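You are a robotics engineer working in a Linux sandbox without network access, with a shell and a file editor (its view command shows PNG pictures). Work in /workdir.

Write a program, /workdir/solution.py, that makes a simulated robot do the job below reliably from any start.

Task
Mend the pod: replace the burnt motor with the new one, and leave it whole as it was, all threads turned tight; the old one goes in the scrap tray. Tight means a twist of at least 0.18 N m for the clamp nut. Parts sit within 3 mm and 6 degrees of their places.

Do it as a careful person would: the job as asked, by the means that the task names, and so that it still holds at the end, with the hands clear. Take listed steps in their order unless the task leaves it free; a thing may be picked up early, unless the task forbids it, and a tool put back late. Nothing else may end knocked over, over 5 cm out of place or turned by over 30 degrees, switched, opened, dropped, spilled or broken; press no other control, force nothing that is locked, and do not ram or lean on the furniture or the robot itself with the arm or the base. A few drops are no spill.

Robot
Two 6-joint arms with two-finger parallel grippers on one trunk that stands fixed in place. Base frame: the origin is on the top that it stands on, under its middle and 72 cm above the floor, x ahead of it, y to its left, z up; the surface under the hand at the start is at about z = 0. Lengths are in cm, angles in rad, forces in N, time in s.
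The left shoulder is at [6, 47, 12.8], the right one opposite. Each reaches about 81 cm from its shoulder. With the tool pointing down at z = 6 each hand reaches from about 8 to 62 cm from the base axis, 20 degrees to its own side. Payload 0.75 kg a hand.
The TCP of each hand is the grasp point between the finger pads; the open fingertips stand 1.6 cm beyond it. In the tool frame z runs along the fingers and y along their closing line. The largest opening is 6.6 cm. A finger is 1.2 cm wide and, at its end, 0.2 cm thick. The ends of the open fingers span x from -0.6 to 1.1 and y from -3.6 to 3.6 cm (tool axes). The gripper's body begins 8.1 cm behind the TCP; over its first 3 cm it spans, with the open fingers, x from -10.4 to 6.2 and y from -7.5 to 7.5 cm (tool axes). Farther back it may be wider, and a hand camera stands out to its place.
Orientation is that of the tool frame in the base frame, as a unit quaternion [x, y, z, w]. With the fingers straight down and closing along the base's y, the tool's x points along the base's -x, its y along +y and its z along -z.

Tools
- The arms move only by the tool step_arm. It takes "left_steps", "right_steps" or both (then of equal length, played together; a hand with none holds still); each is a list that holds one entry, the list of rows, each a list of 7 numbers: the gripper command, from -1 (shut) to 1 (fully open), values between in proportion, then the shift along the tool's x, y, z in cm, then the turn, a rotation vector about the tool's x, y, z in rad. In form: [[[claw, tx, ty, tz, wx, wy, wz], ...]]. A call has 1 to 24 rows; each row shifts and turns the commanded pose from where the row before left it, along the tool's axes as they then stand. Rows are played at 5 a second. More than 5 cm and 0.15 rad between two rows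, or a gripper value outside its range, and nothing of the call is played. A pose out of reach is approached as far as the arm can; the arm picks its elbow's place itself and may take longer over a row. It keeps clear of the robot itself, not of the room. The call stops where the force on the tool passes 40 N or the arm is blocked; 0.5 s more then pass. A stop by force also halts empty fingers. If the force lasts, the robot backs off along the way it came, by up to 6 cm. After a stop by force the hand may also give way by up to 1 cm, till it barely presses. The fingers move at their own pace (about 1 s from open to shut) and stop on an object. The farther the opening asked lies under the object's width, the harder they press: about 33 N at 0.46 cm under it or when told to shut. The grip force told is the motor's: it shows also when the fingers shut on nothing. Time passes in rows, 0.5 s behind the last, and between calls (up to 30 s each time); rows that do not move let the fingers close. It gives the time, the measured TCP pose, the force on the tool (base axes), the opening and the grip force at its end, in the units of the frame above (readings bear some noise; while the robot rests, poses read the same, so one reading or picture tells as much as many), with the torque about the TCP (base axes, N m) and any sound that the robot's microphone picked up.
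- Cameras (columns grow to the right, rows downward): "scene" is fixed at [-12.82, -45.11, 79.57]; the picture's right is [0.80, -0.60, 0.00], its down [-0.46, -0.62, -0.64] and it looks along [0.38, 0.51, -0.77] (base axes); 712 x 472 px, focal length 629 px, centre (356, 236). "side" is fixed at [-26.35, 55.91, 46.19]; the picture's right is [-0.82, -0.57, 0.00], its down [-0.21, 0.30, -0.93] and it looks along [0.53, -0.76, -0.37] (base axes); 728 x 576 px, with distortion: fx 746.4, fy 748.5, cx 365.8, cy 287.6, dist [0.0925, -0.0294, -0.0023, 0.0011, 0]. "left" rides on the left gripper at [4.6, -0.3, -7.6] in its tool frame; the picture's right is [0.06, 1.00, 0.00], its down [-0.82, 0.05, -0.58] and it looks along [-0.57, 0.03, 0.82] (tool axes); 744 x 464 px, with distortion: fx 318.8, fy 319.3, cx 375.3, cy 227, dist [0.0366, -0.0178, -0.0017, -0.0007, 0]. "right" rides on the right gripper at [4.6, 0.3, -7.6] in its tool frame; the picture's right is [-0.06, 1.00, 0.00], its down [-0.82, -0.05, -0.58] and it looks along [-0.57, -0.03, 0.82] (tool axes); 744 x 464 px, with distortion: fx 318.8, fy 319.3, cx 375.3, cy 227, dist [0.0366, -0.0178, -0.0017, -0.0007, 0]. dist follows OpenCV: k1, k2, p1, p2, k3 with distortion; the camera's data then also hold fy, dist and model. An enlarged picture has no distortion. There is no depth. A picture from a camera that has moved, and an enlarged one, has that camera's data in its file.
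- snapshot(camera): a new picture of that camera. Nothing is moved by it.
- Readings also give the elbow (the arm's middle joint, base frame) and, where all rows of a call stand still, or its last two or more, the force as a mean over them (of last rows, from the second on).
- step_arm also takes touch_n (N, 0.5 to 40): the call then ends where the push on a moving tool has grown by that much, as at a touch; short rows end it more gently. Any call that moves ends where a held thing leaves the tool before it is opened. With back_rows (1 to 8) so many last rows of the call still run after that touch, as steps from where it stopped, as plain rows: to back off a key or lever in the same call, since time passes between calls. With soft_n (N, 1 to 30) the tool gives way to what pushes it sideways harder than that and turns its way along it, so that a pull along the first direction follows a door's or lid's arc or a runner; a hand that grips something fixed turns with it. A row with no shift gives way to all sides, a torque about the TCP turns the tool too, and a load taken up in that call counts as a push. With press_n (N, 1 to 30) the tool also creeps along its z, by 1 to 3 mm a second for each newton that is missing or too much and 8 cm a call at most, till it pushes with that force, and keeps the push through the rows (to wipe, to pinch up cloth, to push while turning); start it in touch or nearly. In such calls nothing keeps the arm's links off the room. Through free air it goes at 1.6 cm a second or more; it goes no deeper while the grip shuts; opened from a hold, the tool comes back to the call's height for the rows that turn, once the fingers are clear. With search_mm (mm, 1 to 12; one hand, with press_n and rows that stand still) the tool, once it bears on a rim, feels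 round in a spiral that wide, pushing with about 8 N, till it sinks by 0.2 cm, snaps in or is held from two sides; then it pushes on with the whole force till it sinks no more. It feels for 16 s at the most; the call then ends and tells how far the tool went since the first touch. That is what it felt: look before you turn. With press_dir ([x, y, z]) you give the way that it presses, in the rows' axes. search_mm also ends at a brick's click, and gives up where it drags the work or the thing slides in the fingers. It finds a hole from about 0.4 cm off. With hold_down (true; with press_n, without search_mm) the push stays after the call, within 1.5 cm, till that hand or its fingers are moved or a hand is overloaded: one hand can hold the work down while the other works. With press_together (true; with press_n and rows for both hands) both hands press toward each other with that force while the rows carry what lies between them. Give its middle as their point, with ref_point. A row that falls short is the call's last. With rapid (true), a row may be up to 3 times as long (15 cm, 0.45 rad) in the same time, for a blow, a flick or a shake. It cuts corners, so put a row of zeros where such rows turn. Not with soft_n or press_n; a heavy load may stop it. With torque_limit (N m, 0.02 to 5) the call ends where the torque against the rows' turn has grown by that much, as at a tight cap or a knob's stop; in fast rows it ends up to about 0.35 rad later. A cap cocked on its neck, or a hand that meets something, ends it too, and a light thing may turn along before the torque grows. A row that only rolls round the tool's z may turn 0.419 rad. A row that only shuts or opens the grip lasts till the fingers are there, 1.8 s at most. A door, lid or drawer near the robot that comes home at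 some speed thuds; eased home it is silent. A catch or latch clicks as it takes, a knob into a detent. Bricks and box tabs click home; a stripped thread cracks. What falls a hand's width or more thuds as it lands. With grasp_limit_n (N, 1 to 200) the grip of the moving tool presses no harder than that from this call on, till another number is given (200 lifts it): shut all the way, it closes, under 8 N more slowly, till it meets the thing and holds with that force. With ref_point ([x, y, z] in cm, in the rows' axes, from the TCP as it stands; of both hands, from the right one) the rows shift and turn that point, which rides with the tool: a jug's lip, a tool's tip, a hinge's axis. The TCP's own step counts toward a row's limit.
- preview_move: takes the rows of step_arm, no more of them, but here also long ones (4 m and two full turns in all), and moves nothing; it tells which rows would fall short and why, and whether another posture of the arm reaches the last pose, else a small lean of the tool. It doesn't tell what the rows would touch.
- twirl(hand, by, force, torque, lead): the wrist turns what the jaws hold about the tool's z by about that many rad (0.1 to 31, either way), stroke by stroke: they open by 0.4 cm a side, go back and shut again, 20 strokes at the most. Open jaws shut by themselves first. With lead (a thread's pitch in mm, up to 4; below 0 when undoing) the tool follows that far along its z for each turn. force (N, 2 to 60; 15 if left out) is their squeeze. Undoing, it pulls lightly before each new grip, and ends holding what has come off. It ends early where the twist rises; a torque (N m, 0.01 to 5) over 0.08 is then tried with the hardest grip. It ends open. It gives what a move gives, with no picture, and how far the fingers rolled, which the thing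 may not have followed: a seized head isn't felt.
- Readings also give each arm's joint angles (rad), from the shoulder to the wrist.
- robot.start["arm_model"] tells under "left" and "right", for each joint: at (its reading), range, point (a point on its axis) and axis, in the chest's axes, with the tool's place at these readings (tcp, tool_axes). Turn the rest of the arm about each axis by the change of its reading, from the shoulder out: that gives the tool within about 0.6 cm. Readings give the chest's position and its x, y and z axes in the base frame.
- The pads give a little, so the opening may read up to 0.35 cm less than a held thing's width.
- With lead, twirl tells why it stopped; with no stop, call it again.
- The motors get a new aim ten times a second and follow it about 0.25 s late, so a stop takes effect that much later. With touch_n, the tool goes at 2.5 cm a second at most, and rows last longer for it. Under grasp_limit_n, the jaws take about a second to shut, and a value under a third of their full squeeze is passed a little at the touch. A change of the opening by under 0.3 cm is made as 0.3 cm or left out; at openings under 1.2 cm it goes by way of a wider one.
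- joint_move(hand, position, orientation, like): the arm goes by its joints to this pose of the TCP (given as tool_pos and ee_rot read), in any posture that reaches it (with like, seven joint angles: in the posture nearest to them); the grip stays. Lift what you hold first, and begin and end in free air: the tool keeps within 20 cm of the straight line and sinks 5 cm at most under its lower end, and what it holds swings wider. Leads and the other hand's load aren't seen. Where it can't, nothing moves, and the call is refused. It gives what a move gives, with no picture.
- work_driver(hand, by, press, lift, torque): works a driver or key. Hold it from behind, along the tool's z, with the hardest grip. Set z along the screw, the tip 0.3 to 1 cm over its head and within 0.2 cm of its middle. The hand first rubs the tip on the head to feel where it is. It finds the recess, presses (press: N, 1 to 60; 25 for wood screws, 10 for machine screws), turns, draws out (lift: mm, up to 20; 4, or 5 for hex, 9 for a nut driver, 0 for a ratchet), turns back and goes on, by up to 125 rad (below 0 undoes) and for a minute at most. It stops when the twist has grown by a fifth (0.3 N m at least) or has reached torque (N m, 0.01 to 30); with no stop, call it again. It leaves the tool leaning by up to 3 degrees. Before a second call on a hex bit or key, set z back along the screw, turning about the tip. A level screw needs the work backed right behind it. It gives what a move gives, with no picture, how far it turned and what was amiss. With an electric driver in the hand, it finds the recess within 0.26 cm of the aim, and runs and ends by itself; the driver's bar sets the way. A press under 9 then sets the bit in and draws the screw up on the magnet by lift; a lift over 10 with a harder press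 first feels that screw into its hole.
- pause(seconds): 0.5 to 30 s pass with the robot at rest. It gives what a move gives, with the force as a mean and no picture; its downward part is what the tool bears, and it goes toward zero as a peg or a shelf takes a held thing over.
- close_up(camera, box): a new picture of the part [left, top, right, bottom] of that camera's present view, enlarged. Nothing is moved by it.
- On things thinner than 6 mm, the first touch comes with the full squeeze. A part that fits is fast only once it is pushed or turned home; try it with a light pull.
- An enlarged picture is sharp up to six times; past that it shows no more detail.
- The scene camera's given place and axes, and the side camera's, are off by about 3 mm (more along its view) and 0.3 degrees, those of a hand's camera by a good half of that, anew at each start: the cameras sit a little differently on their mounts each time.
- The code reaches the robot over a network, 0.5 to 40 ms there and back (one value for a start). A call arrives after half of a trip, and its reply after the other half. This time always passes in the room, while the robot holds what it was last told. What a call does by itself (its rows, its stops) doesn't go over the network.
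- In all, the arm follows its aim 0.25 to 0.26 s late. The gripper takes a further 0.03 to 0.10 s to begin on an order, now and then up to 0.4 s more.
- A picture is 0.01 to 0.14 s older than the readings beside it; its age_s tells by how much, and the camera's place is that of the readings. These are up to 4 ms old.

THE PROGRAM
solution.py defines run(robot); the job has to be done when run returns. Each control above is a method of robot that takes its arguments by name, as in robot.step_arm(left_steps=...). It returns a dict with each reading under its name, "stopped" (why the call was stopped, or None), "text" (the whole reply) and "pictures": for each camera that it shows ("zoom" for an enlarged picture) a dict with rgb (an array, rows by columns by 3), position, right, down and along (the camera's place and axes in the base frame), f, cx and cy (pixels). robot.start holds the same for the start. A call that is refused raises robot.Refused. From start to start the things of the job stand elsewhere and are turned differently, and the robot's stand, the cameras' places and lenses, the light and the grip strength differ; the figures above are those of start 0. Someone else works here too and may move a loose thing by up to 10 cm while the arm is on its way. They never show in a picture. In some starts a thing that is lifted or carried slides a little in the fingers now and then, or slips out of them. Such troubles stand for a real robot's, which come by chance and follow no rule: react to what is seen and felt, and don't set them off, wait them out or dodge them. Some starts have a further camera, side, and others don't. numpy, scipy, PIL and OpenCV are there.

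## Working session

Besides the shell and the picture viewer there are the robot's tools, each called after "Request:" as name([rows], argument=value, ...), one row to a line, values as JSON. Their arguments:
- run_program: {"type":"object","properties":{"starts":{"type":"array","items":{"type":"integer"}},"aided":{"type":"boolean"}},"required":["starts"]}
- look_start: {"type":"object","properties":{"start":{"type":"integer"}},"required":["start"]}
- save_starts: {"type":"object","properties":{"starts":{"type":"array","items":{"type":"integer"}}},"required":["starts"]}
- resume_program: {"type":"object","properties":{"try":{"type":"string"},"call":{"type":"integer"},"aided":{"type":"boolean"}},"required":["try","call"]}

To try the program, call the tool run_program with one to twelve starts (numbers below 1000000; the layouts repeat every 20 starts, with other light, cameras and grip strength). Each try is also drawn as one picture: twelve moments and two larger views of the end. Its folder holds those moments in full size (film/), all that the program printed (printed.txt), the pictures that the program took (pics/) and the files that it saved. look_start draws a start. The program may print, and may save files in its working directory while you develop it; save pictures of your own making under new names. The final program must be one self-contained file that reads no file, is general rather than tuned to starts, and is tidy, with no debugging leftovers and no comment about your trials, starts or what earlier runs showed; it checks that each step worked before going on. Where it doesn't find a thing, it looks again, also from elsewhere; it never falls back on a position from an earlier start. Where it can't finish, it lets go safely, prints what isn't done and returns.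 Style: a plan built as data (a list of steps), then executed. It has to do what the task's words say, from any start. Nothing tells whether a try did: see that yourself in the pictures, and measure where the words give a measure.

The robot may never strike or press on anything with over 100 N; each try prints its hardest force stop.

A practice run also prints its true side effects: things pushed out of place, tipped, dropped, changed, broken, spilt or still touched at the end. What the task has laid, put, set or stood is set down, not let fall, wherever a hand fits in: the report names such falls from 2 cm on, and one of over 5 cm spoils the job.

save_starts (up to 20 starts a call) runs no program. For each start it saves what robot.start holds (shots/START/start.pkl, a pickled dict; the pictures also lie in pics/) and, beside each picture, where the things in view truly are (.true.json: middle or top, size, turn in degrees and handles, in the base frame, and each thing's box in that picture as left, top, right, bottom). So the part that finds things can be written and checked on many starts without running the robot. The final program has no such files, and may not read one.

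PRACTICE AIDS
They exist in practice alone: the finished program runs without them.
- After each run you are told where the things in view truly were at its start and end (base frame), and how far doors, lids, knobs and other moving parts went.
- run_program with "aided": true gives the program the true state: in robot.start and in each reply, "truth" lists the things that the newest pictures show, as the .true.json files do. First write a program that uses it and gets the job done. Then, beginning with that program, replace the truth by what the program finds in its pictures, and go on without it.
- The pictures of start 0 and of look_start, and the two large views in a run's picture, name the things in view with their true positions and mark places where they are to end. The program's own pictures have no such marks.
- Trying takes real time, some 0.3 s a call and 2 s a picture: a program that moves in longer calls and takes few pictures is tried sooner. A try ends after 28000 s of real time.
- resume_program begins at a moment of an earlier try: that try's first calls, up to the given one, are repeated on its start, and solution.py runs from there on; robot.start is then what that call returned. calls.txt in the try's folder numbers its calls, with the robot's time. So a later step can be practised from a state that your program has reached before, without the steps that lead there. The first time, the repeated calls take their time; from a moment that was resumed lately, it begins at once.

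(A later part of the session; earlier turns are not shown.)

```bash
cd /workdir && cat src/c_vision.py
```

```text
# ---------------------------------------------------------------- pictures and fitting


def tones(rgb):
    """Brightness and two hues as logarithms, so that differences don't depend on the light."""
    logs = np.log(np.asarray(rgb, np.float32) + 12)
    red, green, blue = logs[..., 0], logs[..., 1], logs[..., 2]
    return np.stack([0.2 * (red + green + blue), red - green, blue - green], -1)


NAMES = list(COLOURS)
TONES = tones([COLOURS[name] for name in NAMES])
# A shadow gap or a reflection, not a clean edge, lies between these colours.
BLURRED = np.array([[{a, b} in ({"plate", "wood"}, {"brass", "red"}) for a in NAMES] for b in NAMES])
MIRROR = np.array([name in ("steel", "chrome") for name in NAMES])
NUDGE = 1e-4
NUDGES = [pose(step[:3], step[3:]) for step in np.eye(6) * NUDGE]


class View:
    """One picture, with its lens and the camera's pose as the robot tells it."""

    def __init__(self, picture, camera):
        self.camera = camera
        self.rgb = cv2.GaussianBlur(picture["rgb"].astype(np.float32), (0, 0), 0.7)
        self.tones = tones(self.rgb)
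        self.size = np.array(self.rgb.shape[1::-1])
        self.focal = np.array([picture["f"], picture.get("fy", picture["f"])], float)
        self.centre = np.array([picture["cx"], picture["cy"]], float) - 0.5
        self.dist = np.array(picture.get("dist", np.zeros(5)), float)
        axes = np.column_stack([picture[key] for key in ("right", "down", "along")])
        self.pose = pose(picture["position"], Rotation.from_matrix(axes).as_rotvec())
        self.foreground, self.anchored = [], False

    def reduced(self, factor):
        """The same view with fewer pixels, in which a rough guess is near enough."""
        view = copy(self)
        view.rgb = cv2.resize(self.rgb, None, fx=1 / factor, fy=1 / factor, interpolation=cv2.INTER_AREA)
        view.tones, view.size = tones(view.rgb), np.array(view.rgb.shape[1::-1])
        view.focal, view.centre = self.focal / factor, (self.centre + 0.5) / factor - 0.5
        return view

    def pixels(self, points):
        """Where points, given in the camera's frame, lie in the picture."""
        plane = points[..., :2] / np.maximum(points[..., 2:], 0.1)
        x, y = plane[..., 0], plane[..., 1]
        k1, k2, p1, p2, k3 = self.dist
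        r2 = np.minimum(x * x + y * y, 2.5)
        skew = np.stack([2 * p1 * x * y + p2 * (r2 + 2 * x * x), p1 * (r2 + 2 * y * y) + 2 * p2 * x * y], -1)
        return (plane * (1 + r2 * (k1 + r2 * (k2 + r2 * k3)))[..., None] + skew) * self.focal + self.centre

    def rays(self, pixels):
        """The lines of sight through pixels, in the camera's frame."""
        rays = np.concatenate([(pixels - self.centre) / self.focal, np.ones_like(pixels[..., :1])], -1)
        for _ in range(4):
            rays[..., :2] += (pixels - self.pixels(rays)) / self.focal
        return rays

    def holds(self, pixels, margin=2):
        return np.all((pixels >= margin) & (pixels < self.size - 1 - margin), -1)

    def on_level(self, pixels, height):
        """Where the lines of sight through pixels meet a level plane, in the base frame."""
        ways = self.rays(np.asarray(pixels, float)) @ self.pose[:3, :3].T
        return self.pose[:3, 3] + ways * (height - self.pose[2, 3]) / np.minimum(ways[..., 2:], -0.05)

    def mat(self):
        """Which pixels show the teal mat."""
        teal = (self.tones[..., 1] < -0.3) & (np.abs(self.tones[..., 2]) < 0.3)
        return cv2.morphologyEx(teal.astype(np.uint8), cv2.MORPH_OPEN, np.ones((5, 5), np.uint8)) > 0

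    def scale(self, point):
        """Pixels to a centimetre at a point of the base frame."""
        return self.focal[0] / max(place(inv(self.pose), point)[2], 1.0)

    def likeness(self, colour, size):
        """How much like a colour the picture is, in patches of this size. The mat shows the camera's cast."""
        mat = self.mat()
        cast = np.median(self.tones[mat], axis=0) - TONES[NAMES.index("mat")] if mat.sum() > 500 else np.zeros(3)
        off = (self.tones - cast * (1, 0.5, 1) - TONES[NAMES.index(colour)]) / (0.45, 0.3, 0.3)
        return cv2.GaussianBlur(np.exp(-0.5 * norm(off) ** 2), (0, 0), size / 2)

    def islands(self, size):
        """How much each pixel looks like the middle of a thing of this size that has the mat all round it."""
        mat = self.mat().astype(np.float32)
        return cv2.GaussianBlur(mat, (0, 0), 2.5 * size) - cv2.GaussianBlur(mat, (0, 0), 0.7 * size)


def peaks(image, size):
    """The pixels where an image is highest within this distance, the highest first."""
    rows, columns = np.nonzero((image >= cv2.dilate(image, np.ones((2 * size + 1,) * 2))) & (image > 0.03))
    return np.c_[columns, rows][np.argsort(-image[rows, columns])]


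def sample(image, pixels):
    pixels = pixels.astype(np.float32)
    return cv2.remap(image, pixels[..., 0], pixels[..., 1], cv2.INTER_LINEAR, borderMode=cv2.BORDER_REPLICATE)


def first_hit(bodies, rays):
    """For each ray, the number of the nearest solid that it meets (-1 for none) and how deep that lies."""
    depth, which, number = np.full(len(rays), 1e9), np.full(len(rays), -1), 0
    for solids, where in bodies:
        back = inv(where)
        ways = rays @ back[:3, :3].T
        for solid in solids:
            outside = solid.faces[:, :3] @ back[:3, 3] + solid.faces[:, 3]
            slope = ways @ solid.faces[:, :3].T
            reach = -outside / np.where(np.abs(slope) < 1e-9, 1e-9, slope)
            enter = np.where(slope < 0, reach, 0).max(1)
            leave = np.where(slope >= 0, reach, 1e9).min(1)
            nearer = (enter < leave) & (enter < depth)
            depth[nearer], which[nearer] = enter[nearer], number
            number += 1
    return which, depth


class Outline:
    """Points on the visible outline of a thing, each with the change of tone to be expected across it."""

    def __init__(self, view, solids, where, others, spacing=4.0):
        points, normals, owners = [np.zeros((0, 3))], [np.zeros((0, 2))], [np.zeros(0, int)]
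        for number, solid in enumerate(solids):
            corners = place(where, solid.points)
            if not solid.traced or corners[:, 2].min() < 1.0:
                continue
            plane = corners[:, :2] / corners[:, 2:] * view.focal
            ring = cv2.convexHull(plane.astype(np.float32), returnPoints=False)[:, 0]
            ring = np.r_[ring, ring[0]]
            sides = np.diff(plane[ring], axis=0)
            length = np.r_[0, np.cumsum(norm(sides))]
            along = np.arange(spacing / 2, length[-1], spacing)
            side = sides[np.searchsorted(length, along) - 1]
            points.append(np.column_stack([np.interp(along, length, axis) for axis in solid.points[ring].T]))
            normals.append(side[:, ::-1] * (1, -1) / norm(side)[:, None])
            owners.append(np.full(len(along), number))
        points, normals, owners = np.concatenate(points), np.concatenate(normals), np.concatenate(owners)
        keep = view.holds(view.pixels(place(where, points)), 5)
        points, normals, owners = points[keep], normals[keep], owners[keep]

        seen = place(where, points)
        across = np.c_[normals * 2.5 / view.focal, np.zeros(len(points))]
        bodies = [(solids, where)] + list(others)
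        colours = np.array([NAMES.index(solid.colour) for group, _ in bodies for solid in group]
                           + [NAMES.index("steel")])
        inner, _ = first_hit(bodies, seen / seen[:, 2:] - across)
        outer, depth = first_hit(bodies, seen / seen[:, 2:] + across)
        change = TONES[colours[inner]] - TONES[colours[outer]]
        keep = (inner == owners) & (depth > seen[:, 2] - 0.25) & (norm(change) > 0.25)
        keep &= ~BLURRED[colours[inner], colours[outer]]
        self.points, self.normals, self.owners = points[keep], normals[keep], owners[keep]
        inner, outer, change = colours[inner[keep]], colours[outer[keep]], change[keep]
        # Shadows and highlights upset the brightness, so it counts little where the hues differ.
        self.weights = np.ones_like(change)
        self.weights[:, 0] = np.clip(1.2 - norm(change[:, 1:]) / 0.6, 0.4, 1)
        # A mirror may be either the lighter or the darker side; a dark thing takes on any hue, but stays darker.
        self.shiny = (MIRROR[inner] | MIRROR[outer]) & (norm(change[:, 1:]) < 0.3)
        self.dark = (TONES[inner, 0] < 2.65) & (change[:, 0] < -0.35)
        change = change * self.weights
        self.change = change / (norm(change) * np.minimum(norm(change), 0.6))[:, None]

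    def contrast(self, view, pixels, width):
        """How much of the expected change is found across each pixel (points by candidates)."""
        across = self.normals[:, None] * width
        step = sample(view.tones, pixels - across) - sample(view.tones, pixels + across)
        found = step * self.weights[:, None]
        share = np.einsum("nkc,nc->nk", found, self.change)
        share[self.shiny] = np.abs(share[self.shiny])
        strange = (norm(found) * norm(self.change)[:, None]) ** 2 - share ** 2
        share -= 0.35 * np.sqrt(np.maximum(strange, 0))
        share[self.dark] = np.maximum(share[self.dark], -1.5 * step[self.dark, :, 0])
        return share

    def edges(self, view, pixels, reach):
        """How far outward of each pixel the matching edge lies, and its contrast."""
        steps = np.arange(-reach, reach + 0.1, 0.5)
        line = pixels[:, None] + self.normals[:, None] * steps[:, None]
        contrast = self.contrast(view, line, 2.0)
        across = self.normals[:, None] * 0.7
        slope = norm(sample(view.rgb, line - across) - sample(view.rgb, line + across))
        peak = np.zeros_like(slope, bool)
        peak[:, 1:-1] = (slope[:, 1:-1] >= slope[:, :-2]) & (slope[:, 1:-1] > slope[:, 2:])
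        merit = np.minimum(contrast, 0.8) * np.exp(-0.5 * (steps / reach) ** 2) * peak
        rows, best = np.arange(len(pixels)), np.clip(merit.argmax(1), 1, len(steps) - 2)
        before, at, after = (slope[rows, best + k] for k in (-1, 0, 1))
        fine = np.clip(0.25 * (after - before) / np.maximum(2 * at - before - after, 1e-6), -0.25, 0.25)
        return steps[best] + fine, contrast[rows, best] * peak[rows, best]


class Fit:
    """A thing's pose, with the share and the number of its outline's points that were found in the picture."""

    def __init__(self, where, share=0.0, count=0):
        self.where, self.share, self.count = where, share, count
        self.merit = count * share ** 2


def refine(view, solids, start, prior, slack, others):
    """Moves a thing's pose from start until its outline lies on the picture's edges.

    Poses are in the camera's frame. prior is the expected one, slack how far off it may be in the base's axes.
    """
    axes = np.kron(np.eye(2), (view.pose @ prior)[:3, :3])
    firmness = axes.T @ np.diag(1 / np.square(slack)) @ axes
    where, spacing = start, np.clip(view.focal[0] / start[2, 3] / 5, 2.0, 4.0)
    for reach in (9, 6, 4, 3, 3):
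        outline = Outline(view, solids, where, others, spacing)
        if len(outline.points) < 12:
            return Fit(where)
        pixels = view.pixels(place(where, outline.points))
        offset, contrast = outline.edges(view, pixels, reach)
        target = pixels + outline.normals * offset[:, None]

        def misses(trial):
            return np.sum((view.pixels(place(trial, outline.points)) - target) * outline.normals, 1)

        for scale in (reach / 2, reach / 3, reach / 4, reach / 5):
            miss = misses(where)
            slopes = np.column_stack([(misses(where @ nudge) - miss) / NUDGE for nudge in NUDGES])
            weight = 0.5 * np.clip(2 * contrast - 0.3, 0, 1) / (1 + (miss / scale) ** 2) ** 2
            step = np.linalg.solve(slopes.T @ (slopes * weight[:, None]) + firmness,
                                   firmness @ gap(where, prior) - slopes.T @ (weight * miss))
            where = where @ pose(step[:3], step[3:])
    found = (np.abs(misses(where)) < max(1.2, 0.05 * view.focal[0] / where[2, 3])) & (contrast > 0.2)
    return Fit(where, found.mean(), int(found.sum()))


def search(view, solids, guesses, others, reach):
    """Slides the outline of each guessed pose over the picture; gives (slid pose, guess), the best first."""
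    steps = np.arange(-reach, reach + 0.1, 3.0)
    shifts = np.stack(np.meshgrid(steps, steps), -1).reshape(-1, 2)
    found = []
    for guess in guesses:
        outline = Outline(view, solids, guess, others, np.clip(view.focal[0] / guess[2, 3] / 3, 3.0, 7.0))
        if len(outline.points) < 8:
            continue
        points = place(guess, outline.points)
        pixels = view.pixels(points)[:, None] + shifts
        score = (np.clip(outline.contrast(view, pixels, 3.0), -0.3, 0.8) * view.holds(pixels)).sum(0) / (len(points) + 15)
        middle = np.median(points, axis=0)
        for _ in range(2):
            best = shifts[score.argmax()]
            seen = view.rays(view.pixels(middle) + best)
            found.append((score.max(), pose(seen * middle[2] - middle) @ guess, guess))
            score = np.where(norm(shifts - best) < 10, -1, score)
    return [entry[1:] for entry in sorted(found, key=lambda entry: -entry[0])]


def matches(view, solids, guesses, slack, others, reach, tried):
    """Fits of a thing near the most likely of the guessed poses, the best first; all poses are in the base frame."""
    back = inv(view.pose)
    others = [(group, back @ where) for group, where in others] + view.foreground
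    starts = search(view, solids, [back @ guess for guess in guesses], others, reach)[:tried]
    fits = sorted((refine(view, solids, start, guess, slack, others) for start, guess in starts), key=lambda fit: -fit.merit)
    return [Fit(view.pose @ fit.where, fit.share, fit.count) for fit in fits]


def match(view, solids, guesses, slack, others, reach=15, tried=2):
    return next(iter(matches(view, solids, guesses, slack, others, reach, tried)), Fit(np.eye(4)))
```

```bash
cd /workdir && cat src/d_arm.py src/e_bench.py
```

```text
# ---------------------------------------------------------------- the arms

JOINTS = [0, 1, 3, 4, 5, 6]
FULL_OPENING = 6.6
FINGERTIPS = np.array([0.39, 0, 1.57])
WRIST = pose((0, 0, -20))
TRUNK = 19.5
MOUNTS = {"left": pose((4.655, -0.285, -7.605), (-0.4900, -0.4614, 1.4595)),
          "right": pose((4.655, 0.285, -7.605), (-0.4688, -0.4978, 1.5744))}


class Trouble(Exception):
    """A step didn't work as it should."""


def hand(opening, *load):
    return Cluster([(fingers(opening) + PALM, np.eye(4)), *load])


class Arm:
    """One arm. Its poses are true ones: the readings, corrected by what its camera has seen."""

    def __init__(self, robot, side):
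        self.robot, self.side = robot, side
        model = robot.start["arm_model"][side]
        self.home, self.limits, self.pivots, self.axes = (
            np.array(model[key], float)[JOINTS] for key in ("at", "range", "point", "axis"))
        # The last joint is counted about the tool's z on either arm.
        self.senses = np.r_[np.ones(5), np.sign(self.axes[5] @ model["tool_axes"][2])]
        self.axes *= (self.senses / norm(self.axes))[:, None]
        self.home, self.limits = self.home * self.senses, np.sort(self.limits * self.senses[:, None])
        self.tool = pose(model["tcp"], Rotation.from_matrix(np.transpose(model["tool_axes"])).as_rotvec())
        self.chest = pose(robot.start["chest position"],
                          Rotation.from_matrix(np.transpose(robot.start["chest axes"])).as_rotvec())
        self.shoulder = place(self.chest, self.pivots[1])
        self.mount, self.calibrated = MOUNTS[side], False
        self.error = np.zeros(6)
        self.claw = 1.0
        self.held, self.load = None, None
        self.note(robot.start)
        self.aim = self.joints

    def note(self, reply):
        self.reply = reply
        self.read = pose(self.reading("tool_pos"), Rotation.from_quat(self.reading("ee_rot")).as_rotvec())
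        self.joints = self.reading("joint angles")[JOINTS] * self.senses
        self.opening = float(self.reading("grip_width"))

    def reading(self, name):
        return np.array(self.reply[f"{self.side}_{name}"], float)

    @property
    def pose(self):
        return self.shifted(self.read, self.error)

    @property
    def band(self):
        """How far each joint's aim has to lead before its friction lets it move."""
        return np.array([0.002, 0.0004 * self.distance(self.read), 0.006, 0.003, 0.003, 0.003])

    def distance(self, where):
        return norm(where[:2, 3] - self.shoulder[:2])

    def outward(self, where):
        return np.r_[where[:2, 3] - self.shoulder[:2], 0] / self.distance(where)

    @staticmethod
    def shifted(where, error):
        result = pose(turn=error[3:]) @ where
        result[:3, 3] = where[:3, 3] + error[:3]
        return result

    def correct(self, true_pose):
        self.error = np.r_[true_pose[:3, 3] - self.read[:3, 3], turn_of(true_pose @ inv(self.read))]

    def forward(self, joints):
        """The tool's pose at these joint angles, and how it changes with each."""
        chain, pivots, axes = self.chest, [], []
        for pivot, axis, angle in zip(self.pivots, self.axes, joints - self.home):
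            pivots.append(place(chain, pivot))
            axes.append(chain[:3, :3] @ axis)
            hinge = pose(turn=axis * angle)
            hinge[:3, 3] = pivot - hinge[:3, :3] @ pivot
            chain = chain @ hinge
        tool = chain @ self.tool
        return tool, np.vstack([np.cross(axes, tool[:3, 3] - pivots).T, np.transpose(axes)])

    def posture(self, goal, near=None, margin=0.0):
        """The joint angles for a true pose, or None where it is out of reach."""
        aim = self.forward(self.joints)[0] @ inv(self.read) @ self.shifted(goal, -self.error)
        joints, weights = self.joints if near is None else near, np.array([1, 1, 1, 20, 20, 20])
        for _ in range(40):
            tool, slopes = self.forward(joints)
            miss = np.r_[aim[:3, 3] - tool[:3, 3], turn_of(aim @ inv(tool))] * weights
            if norm(miss) < 2e-3:
                joints = np.r_[joints[:5], wrap(joints[5])]
                room = np.minimum(joints - self.limits[:, 0], self.limits[:, 1] - joints)
                return joints if room.min() > margin else None
            slopes = slopes * weights[:, None]
            step = np.linalg.solve(slopes.T @ slopes + 0.3 * np.eye(6), slopes.T @ miss)
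            joints = joints + step * min(1.0, 0.4 / np.abs(step[:5]).max())
        return None

    def reaches(self, goal):
        """Whether there is reach to spare at a pose and above it."""
        return norm((goal @ WRIST)[:2, 3]) > TRUNK and norm(goal[:2, 3]) > TRUNK - 5 and all(
            self.posture(pose(self.outward(goal) + (0, 0, height)) @ goal, margin=0.1) is not None for height in (4, 0))

    def leaned(self, where):
        """The pose, with the tool leaning outward as far as it takes to get there."""
        for angle in np.arange(0, 0.5, 0.05):
            trial = self.shifted(where, np.r_[0, 0, 0, angle * np.cross(self.outward(where), (0, 0, 1))])
            if self.posture(trial, margin=0.03) is not None:
                return trial
        return where

    def postures(self, poses):
        path = []
        for where in poses:
            path.append(self.posture(where, path[-1] if path else None))
            if path[-1] is None:
                raise Trouble(f"the {self.side} hand can't reach {np.round(where[:3, 3], 1)}")
        return path

    def way(self, goal, pace):
        """True poses along the straight way to a goal, the turn shared out among the joints."""
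        start, end = self.joints, self.postures([goal])[0]
        count = int(max(norm(goal[:3, 3] - self.pose[:3, 3]) / pace, abs(end[5] - start[5]) / 0.12)) + 1
        fix, poses = self.read @ inv(self.forward(start)[0]), []
        for share in np.arange(1, count + 1) / count:
            poses.append(self.shifted(fix @ self.forward(start + share * (end - start))[0], self.error))
            poses[-1][:3, 3] = self.pose[:3, 3] + share * (goal[:3, 3] - self.pose[:3, 3])
        return poses

    def play(self, rows, **options):
        """Plays rows; tells whether they were stopped."""
        for first in range(0, len(rows), 24):
            steps = [[self.claw, *map(float, row)] for row in rows[first:first + 24]]
            try:
                self.note(self.robot.step_arm(**{f"{self.side}_steps": [steps]}, **options))
            except self.robot.Refused as refusal:
                raise Trouble(f"a move was refused: {refusal}") from None
            if self.reply["stopped"]:
                self.aim = self.joints
            if self.held and self.opening < 1.0:
                raise Trouble(f"the {self.held} left the fingers")
            if self.reply["stopped"]:
                return True
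        return False

    def steer(self, aims):
        """Takes the joints' aims through these values. Rows count to 0.01 cm, so what is rounded off is carried on."""
        command, rows = self.forward(self.aim)[0], []
        for aim in aims:
            goal = self.forward(aim)[0]
            step = gap(command, goal)
            for left in range(int(max(norm(step[:3]) / 4.8, norm(step[3:]) / 0.145)) + 1, 0, -1):
                step = gap(command, goal) / left
                rows.append(np.r_[step[:3].round(2), step[3:].round(4)])
                command = command @ pose(rows[-1][:3], rows[-1][3:])
        if self.play(rows):
            raise Trouble(f"the {self.side} hand met something")
        self.aim = aims[-1]

    def follow(self, poses):
        """Goes through true poses in free air, leading each joint by what its friction holds back."""
        start, path, lead, aims = self.joints, self.postures(poses), self.aim - self.joints, []
        for before, joints in zip([start] + path, path):
            lead = np.where(np.abs(joints - before) > 0.2 * self.band / len(path), np.sign(joints - before) * self.band, lead)
            aims += [joints + lead] if aims else [(self.aim + start + lead) / 2, start + lead, joints + lead]
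        self.steer(aims)
        moved, lag = self.joints - start, np.clip(self.aim - self.joints, -self.band, self.band)
        self.aim = self.joints + np.where((np.abs(moved) > 0.004) & (moved * lead > 0), lead, lag)

    def move(self, goal, pace=0.2):
        self.follow(self.way(goal, pace))

    def off(self, goal, point=FINGERTIPS):
        """How far a point of the tool is from where the goal puts it."""
        return place(self.pose, point) - place(goal, point)

    def slopes(self, point):
        """How a point of the tool moves with each joint."""
        tool, slopes = self.forward(self.joints)
        return slopes[:3] + np.cross(slopes[3:].T, tool[:3, :3] @ point).T

    def nudge(self, step):
        """Changes the joints' aims a little, and slowly, since quick rows shake the arm; tells how far they moved."""
        start, count = self.joints, int(np.abs(step).max() / 0.004) + 1
        self.steer([self.aim + step * (number + 1) / count for number in range(count)])
        return self.joints - start

    def settle(self, goal, level=0.05, height=0.15, point=FINGERTIPS):
        """Brings a point of the tool to within level sideways and height upright of where the goal puts it.

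        The last millimetres are left to elbow and wrist, which stick least.
        """
        for _ in range(3):
            shift = self.off(goal, point)
            if norm(shift[:2]) < 0.3 and abs(shift[2]) < max(0.3, height) and norm(gap(self.pose, goal)[3:]) < 0.025:
                break
            self.move(goal)
        moved = np.zeros(6)
        for _ in range(10):
            shift, roll = self.off(goal, point), gap(self.pose, goal)[5]
            if norm(shift[:2]) < level and abs(shift[2]) < height and abs(roll) < 0.012:
                break
            slopes, step = self.slopes(point), np.zeros(6)
            if abs(shift[2]) > 0.7 * height:
                step[2] = np.clip(-shift[2] / slopes[2, 2], -0.02, 0.02)
            step[3:5] = np.linalg.solve(slopes[:2, 3:5], -shift[:2] - slopes[:2, 2] * step[2])
            step[5] = roll * (abs(roll) > 0.006)
            moved = self.nudge(0.8 * step + 0.0015 * np.sign(step) * ((np.abs(step) > 0.0012) & (moved * step <= 0)))

    def glide(self, goal, point=FINGERTIPS, push=8, way=UP):
        """Goes straight along a way, or against it, to a goal in short steps; tells whether it got there.

        It gives up where it is held back with a force of push, and then takes that push back.
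        """
        height = self.off(goal, point) @ way
        sense, count = -np.sign(height), int(abs(height) / 0.25) + 1
        first, last = self.postures([pose(way * (height + sense * 0.25 * steps)) @ goal for steps in (0, count)])
        step, forces = (last - first) / count, []
        lead = np.where(np.abs(last - first) > 0.2 * self.band, np.sign(step) * self.band, self.aim - self.joints)
        self.steer([self.aim + (self.joints + lead - self.aim) * share for share in (0.33, 0.67)] + [self.joints + lead])
        for _ in range(count + 4):
            shift = self.off(goal, point)
            aside, left = shift - way * (shift @ way), -sense * shift @ way
            behind = sense * height + left
            forces.append(-sense * self.reading("contact_force") @ way)
            print('      glide off', shift, 'behind %.2f' % behind, 'lag', (self.aim - self.joints) * 1000, self.reading('contact_force'))  #dbg
            if behind > 0.8 or (behind > 0 and forces[-1] > max(push, np.median(forces[:2]) + push - 4)):
                self.nudge(-step * behind / 0.25)
                return False
            if left < 0.08:
                return True
            planned, fix = min(0.25, left), np.zeros(6)
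            if norm(aside) > 0.06 and forces[-1] < 6:
                fix[3:5] = -0.5 * np.linalg.solve(self.slopes(point)[:2, 3:5], np.clip(aside[:2], -0.2, 0.2))
            self.nudge(step * planned / 0.25 + fix)
            height += sense * planned
        return False

    def roll(self, to, pace=0.3, **options):
        """Turns the last joint to an angle; tells whether it was stopped."""
        angle = np.clip(to, *self.limits[5] + (0.1, -0.1)) - self.aim[5]
        count, aim = int(abs(angle) / pace) + 1, self.aim
        stopped = self.play([[0, 0, 0, 0, 0, round(angle / count, 4)]] * count, **options)
        self.aim = np.r_[aim[:5], self.joints[5] if stopped else aim[5] + angle]
        return stopped

    def grip(self, opening, force=200):
        self.claw = float(np.clip(2 * opening / FULL_OPENING - 1, -1, 1))
        self.play([np.zeros(6)] * 2, grasp_limit_n=force)

    def picture(self):
        view = View(self.robot.snapshot(camera=self.side)["pictures"][self.side], self.side)
        view.pose = self.pose @ self.mount
        view.foreground = [(fingers(self.opening), inv(self.mount))]
        return view

    def calibrate(self):
        """Finds how the camera sits on the hand, from where it sees the empty fingers."""
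        view = self.picture()
        view.foreground = []
        fit = match(view, fingers(self.opening), [self.pose], (0.2, 0.2, 0.2, 0.002, 0.002, 0.002), [], 21)
        print('   mount', self.side, gap(self.pose, fit.where), round(fit.share, 2), fit.count)  #dbg
        if fit.share > 0.6:
            self.mount, self.calibrated = inv(fit.where) @ view.pose, True

    def outfit(self):
        """The hand, with what it holds, as a cluster in the tool's frame."""
        return hand(self.opening, *[(SHAPES[self.held], self.load)] if self.held else [])

# ---------------------------------------------------------------- what is known of the bench

# The colours by which a thing is spotted, and about where on the thing they lie.
CUES = {"pod": (["red"], (0, 0, 4.4)), "tray": (["yellow"], (0, 0, 1.2)),
        "nut": (["brass"], (0, 0, 0.75)), "clamp": (["red"], (0, 0, 0.5)),
        "burnt motor": (["scorch", "brass"], (0, -0.3, 1.1)), "new motor": (["paper", "green"], (0, -0.6, 1.1))}
# How far a thing may be off its expected pose: along and about the base's axes.
SEATED = (0.1, 0.1, 0.3, 0.02, 0.02, 0.03)
HELD = (0.25, 0.25, 0.25, 0.1, 0.1, 0.1)
LYING = (2, 2, 0.3, 0.03, 0.03, 0.3)
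FALLEN = (2, 2, 0.7, 0.3, 0.3, 0.3)


def tumbles(name):
    """The ways that a fallen part may be turned."""
    if name == "nut":
        angles = [(yaw, tilt, 0) for tilt in (20, 45, 70, 90) for yaw in range(0, 360, 60 if tilt < 30 else 24)]
    elif name == "clamp":
        angles = product(range(0, 180, 15), range(-44, 45, 22), (0, 35, -35, 90, -90, 145, -145, 180))
    else:
        rolls = (0, 60, -60) if name == "burnt motor" else (0, 45, -45, 90, -90, 180)
        angles = product(range(0, 360, 15), range(-44, 45, 22), rolls)
    return [pose(turn=turn) for turn in Rotation.from_euler("ZXY" if "motor" in name else "ZYX", list(angles), True).as_rotvec()]


class Bench:
    """Where the things stand or were last known to be, in the base frame."""

    def __init__(self):
        self.places = {}
        self.board = np.zeros((0, 2), np.float32)

    def bodies(self, *without):
        return [(MAT, flat(0, 0, MAT_HEIGHT))] + [(SHAPES[name], where) for name, where in self.places.items() if name not in without]

    def obstacles(self, *without):
        leaflet = [(LEAFLET, flat(self.board[:, 0].max(), 0, 0))] if "pod" in self.places else []
        return Cluster(self.bodies(*without) + leaflet)

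    def note_board(self, view):
        rows, columns = np.nonzero(view.mat()[::3, ::3])
        if len(rows) > 100:
            points = view.on_level(np.c_[columns, rows] * 3, MAT_HEIGHT)[:, :2]
            self.board = cv2.convexHull(np.r_[self.board, points].astype(np.float32))[:, 0]

    def inset(self, point):
        """How far a point lies inside the board's edge."""
        return cv2.pointPolygonTest(self.board, (float(point[0]), float(point[1])), True) if len(self.board) else 0.0

    def candidates(self, view, name):
        """Points where a thing may lie: patches of its colours and islands on the mat, mainly those clear of known things."""
        colours, point = CUES[name]
        size = max(3, int(view.scale(view.on_level(view.size / 2, MAT_HEIGHT)) * (6 if name == "tray" else 1.2)))
        back, found = inv(view.pose), []
        known = [(solids, back @ where) for solids, where in self.bodies(name)]
        for image in [view.likeness(colour, size) for colour in colours] + [view.islands(size)] * (name in SEATS):
            middles = view.on_level(peaks(image, size), MAT_HEIGHT + point[2])
            middles = middles[[self.inset(middle) > -1 for middle in middles]]
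            middles = middles[first_hit(view.foreground, place(back, middles))[0] < 0]
            behind, _ = first_hit(known, place(back, middles))
            for middle in (*middles[behind <= 0][:2], *middles[behind > 0][:1]):
                if all(norm(middle - other) > 1.5 for other in found):
                    found.append(middle)
        return found

    def spot(self, view, name, middle):
        """Looks for a thing that lies upright on the mat about a point, turned any way."""
        yaws = np.radians(np.arange(0, {"nut": 1, "clamp": 180, "tray": 180}.get(name, 360), 10))
        guesses = [flat(*middle, yaw) @ pose(np.negative(CUES[name][1])) for yaw in yaws]
        reach = 3 * int((1.7 if name == "tray" else 0.7) * view.scale(middle) + 1)
        mounted = [Solid(solid.colour, place(SEATS[part], solid.points), solid.traced)
                   for part in ("clamp", "nut", "burnt motor") for solid in SHAPES[part]] if name == "pod" else []
        return match(view, SHAPES[name] + mounted, guesses, LYING, self.bodies(name), reach, 3)

    def spot_fallen(self, view, name, middle):
        """Looks for a part that has come to rest in any pose, on whatever lies in the line of sight to a point."""
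        others, solids = self.bodies(name), SHAPES[name]
        things, shape = Cluster(others), Cluster([(solids, np.eye(4))])
        line = np.linspace(view.pose[:3, 3], middle, 100)
        middle = line[np.argmax(np.r_[things.room(line[:-1]) < 0.9, True])]
        guesses = [pose(middle) @ turn @ pose(np.negative(CUES[name][1])) for turn in tumbles(name)]
        rough = view.reduced(max(1.0, view.scale(middle) / (14 if name == "nut" else 9)))
        fits = [match(view, solids, [fit.where], FALLEN, others, 3, 1)
                for fit in matches(rough, solids, guesses, FALLEN, others, 21, 24)[:6]]
        print('     fallen', ['%.2f/%d room %.1f tilt %.0f' % (fit.share, fit.count, things.clearance(shape, fit.where), np.degrees(tilt_of(fit.where))) for fit in fits])  #dbg
        return [fit for fit in fits if -0.9 < things.clearance(shape, fit.where) < 0.7]

    def spots(self):
        """Points all over the mat."""
        low, high = self.board.min(0), self.board.max(0)
        points = product(np.arange(low[0], high[0], 1.0), np.arange(low[1], high[1], 1.5))
        return np.array([point for point in points if self.inset(point) > 2.5])

    def free(self, name, spots, room):
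        """Those poses in which a part has this much room all round."""
        things, shape = Cluster(self.bodies(name)[1:]), Cluster([(SHAPES[name], np.eye(4))])
        return (spot for spot in spots
                if things.room(spot[:3, 3]) > room and min(map(self.inset, place(spot, shape.points[::4]))) > room
                and things.clearance(shape, spot) > room)

    def detours(self, name, start, end):
        """Points to pass so that a carried part is more over the open mat than on the straight way, the best first."""
        things, around = Cluster(self.bodies(name)[1:]), np.radians(np.arange(0, 360, 15))
        ring = place(self.places["pod"], np.c_[1.5 + 11 * np.cos(around), 12 * np.sin(around), 0 * around])[:, :2]

        def risk(*corners):
            total = 0
            for a, b in zip(corners, corners[1:]):
                points = np.array([(*point, MAT_HEIGHT + z) for point in np.linspace(a, b, 20) for z in (1, 3, 5, 7)])
                total += norm(b - a) * (1 + 12 * np.mean(things.room(points) < 1.5))
            return total

        risks = np.array([risk(start, point, end) for point in ring])
        return [ring[k] for k in np.argsort(risks) if risks[k] < 0.8 * risk(start, end) and self.inset(ring[k]) > 2]


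def clear_height(things, outfit, where, room, lifted=raised):
    """How far the hand has to be lifted from a pose to have this much room."""
    height = 0.0
    while height < 15 and (lack := room - things.clearance(outfit, lifted(where, height))) > 0:
        height += max(lack, 0.1)
    return height
```

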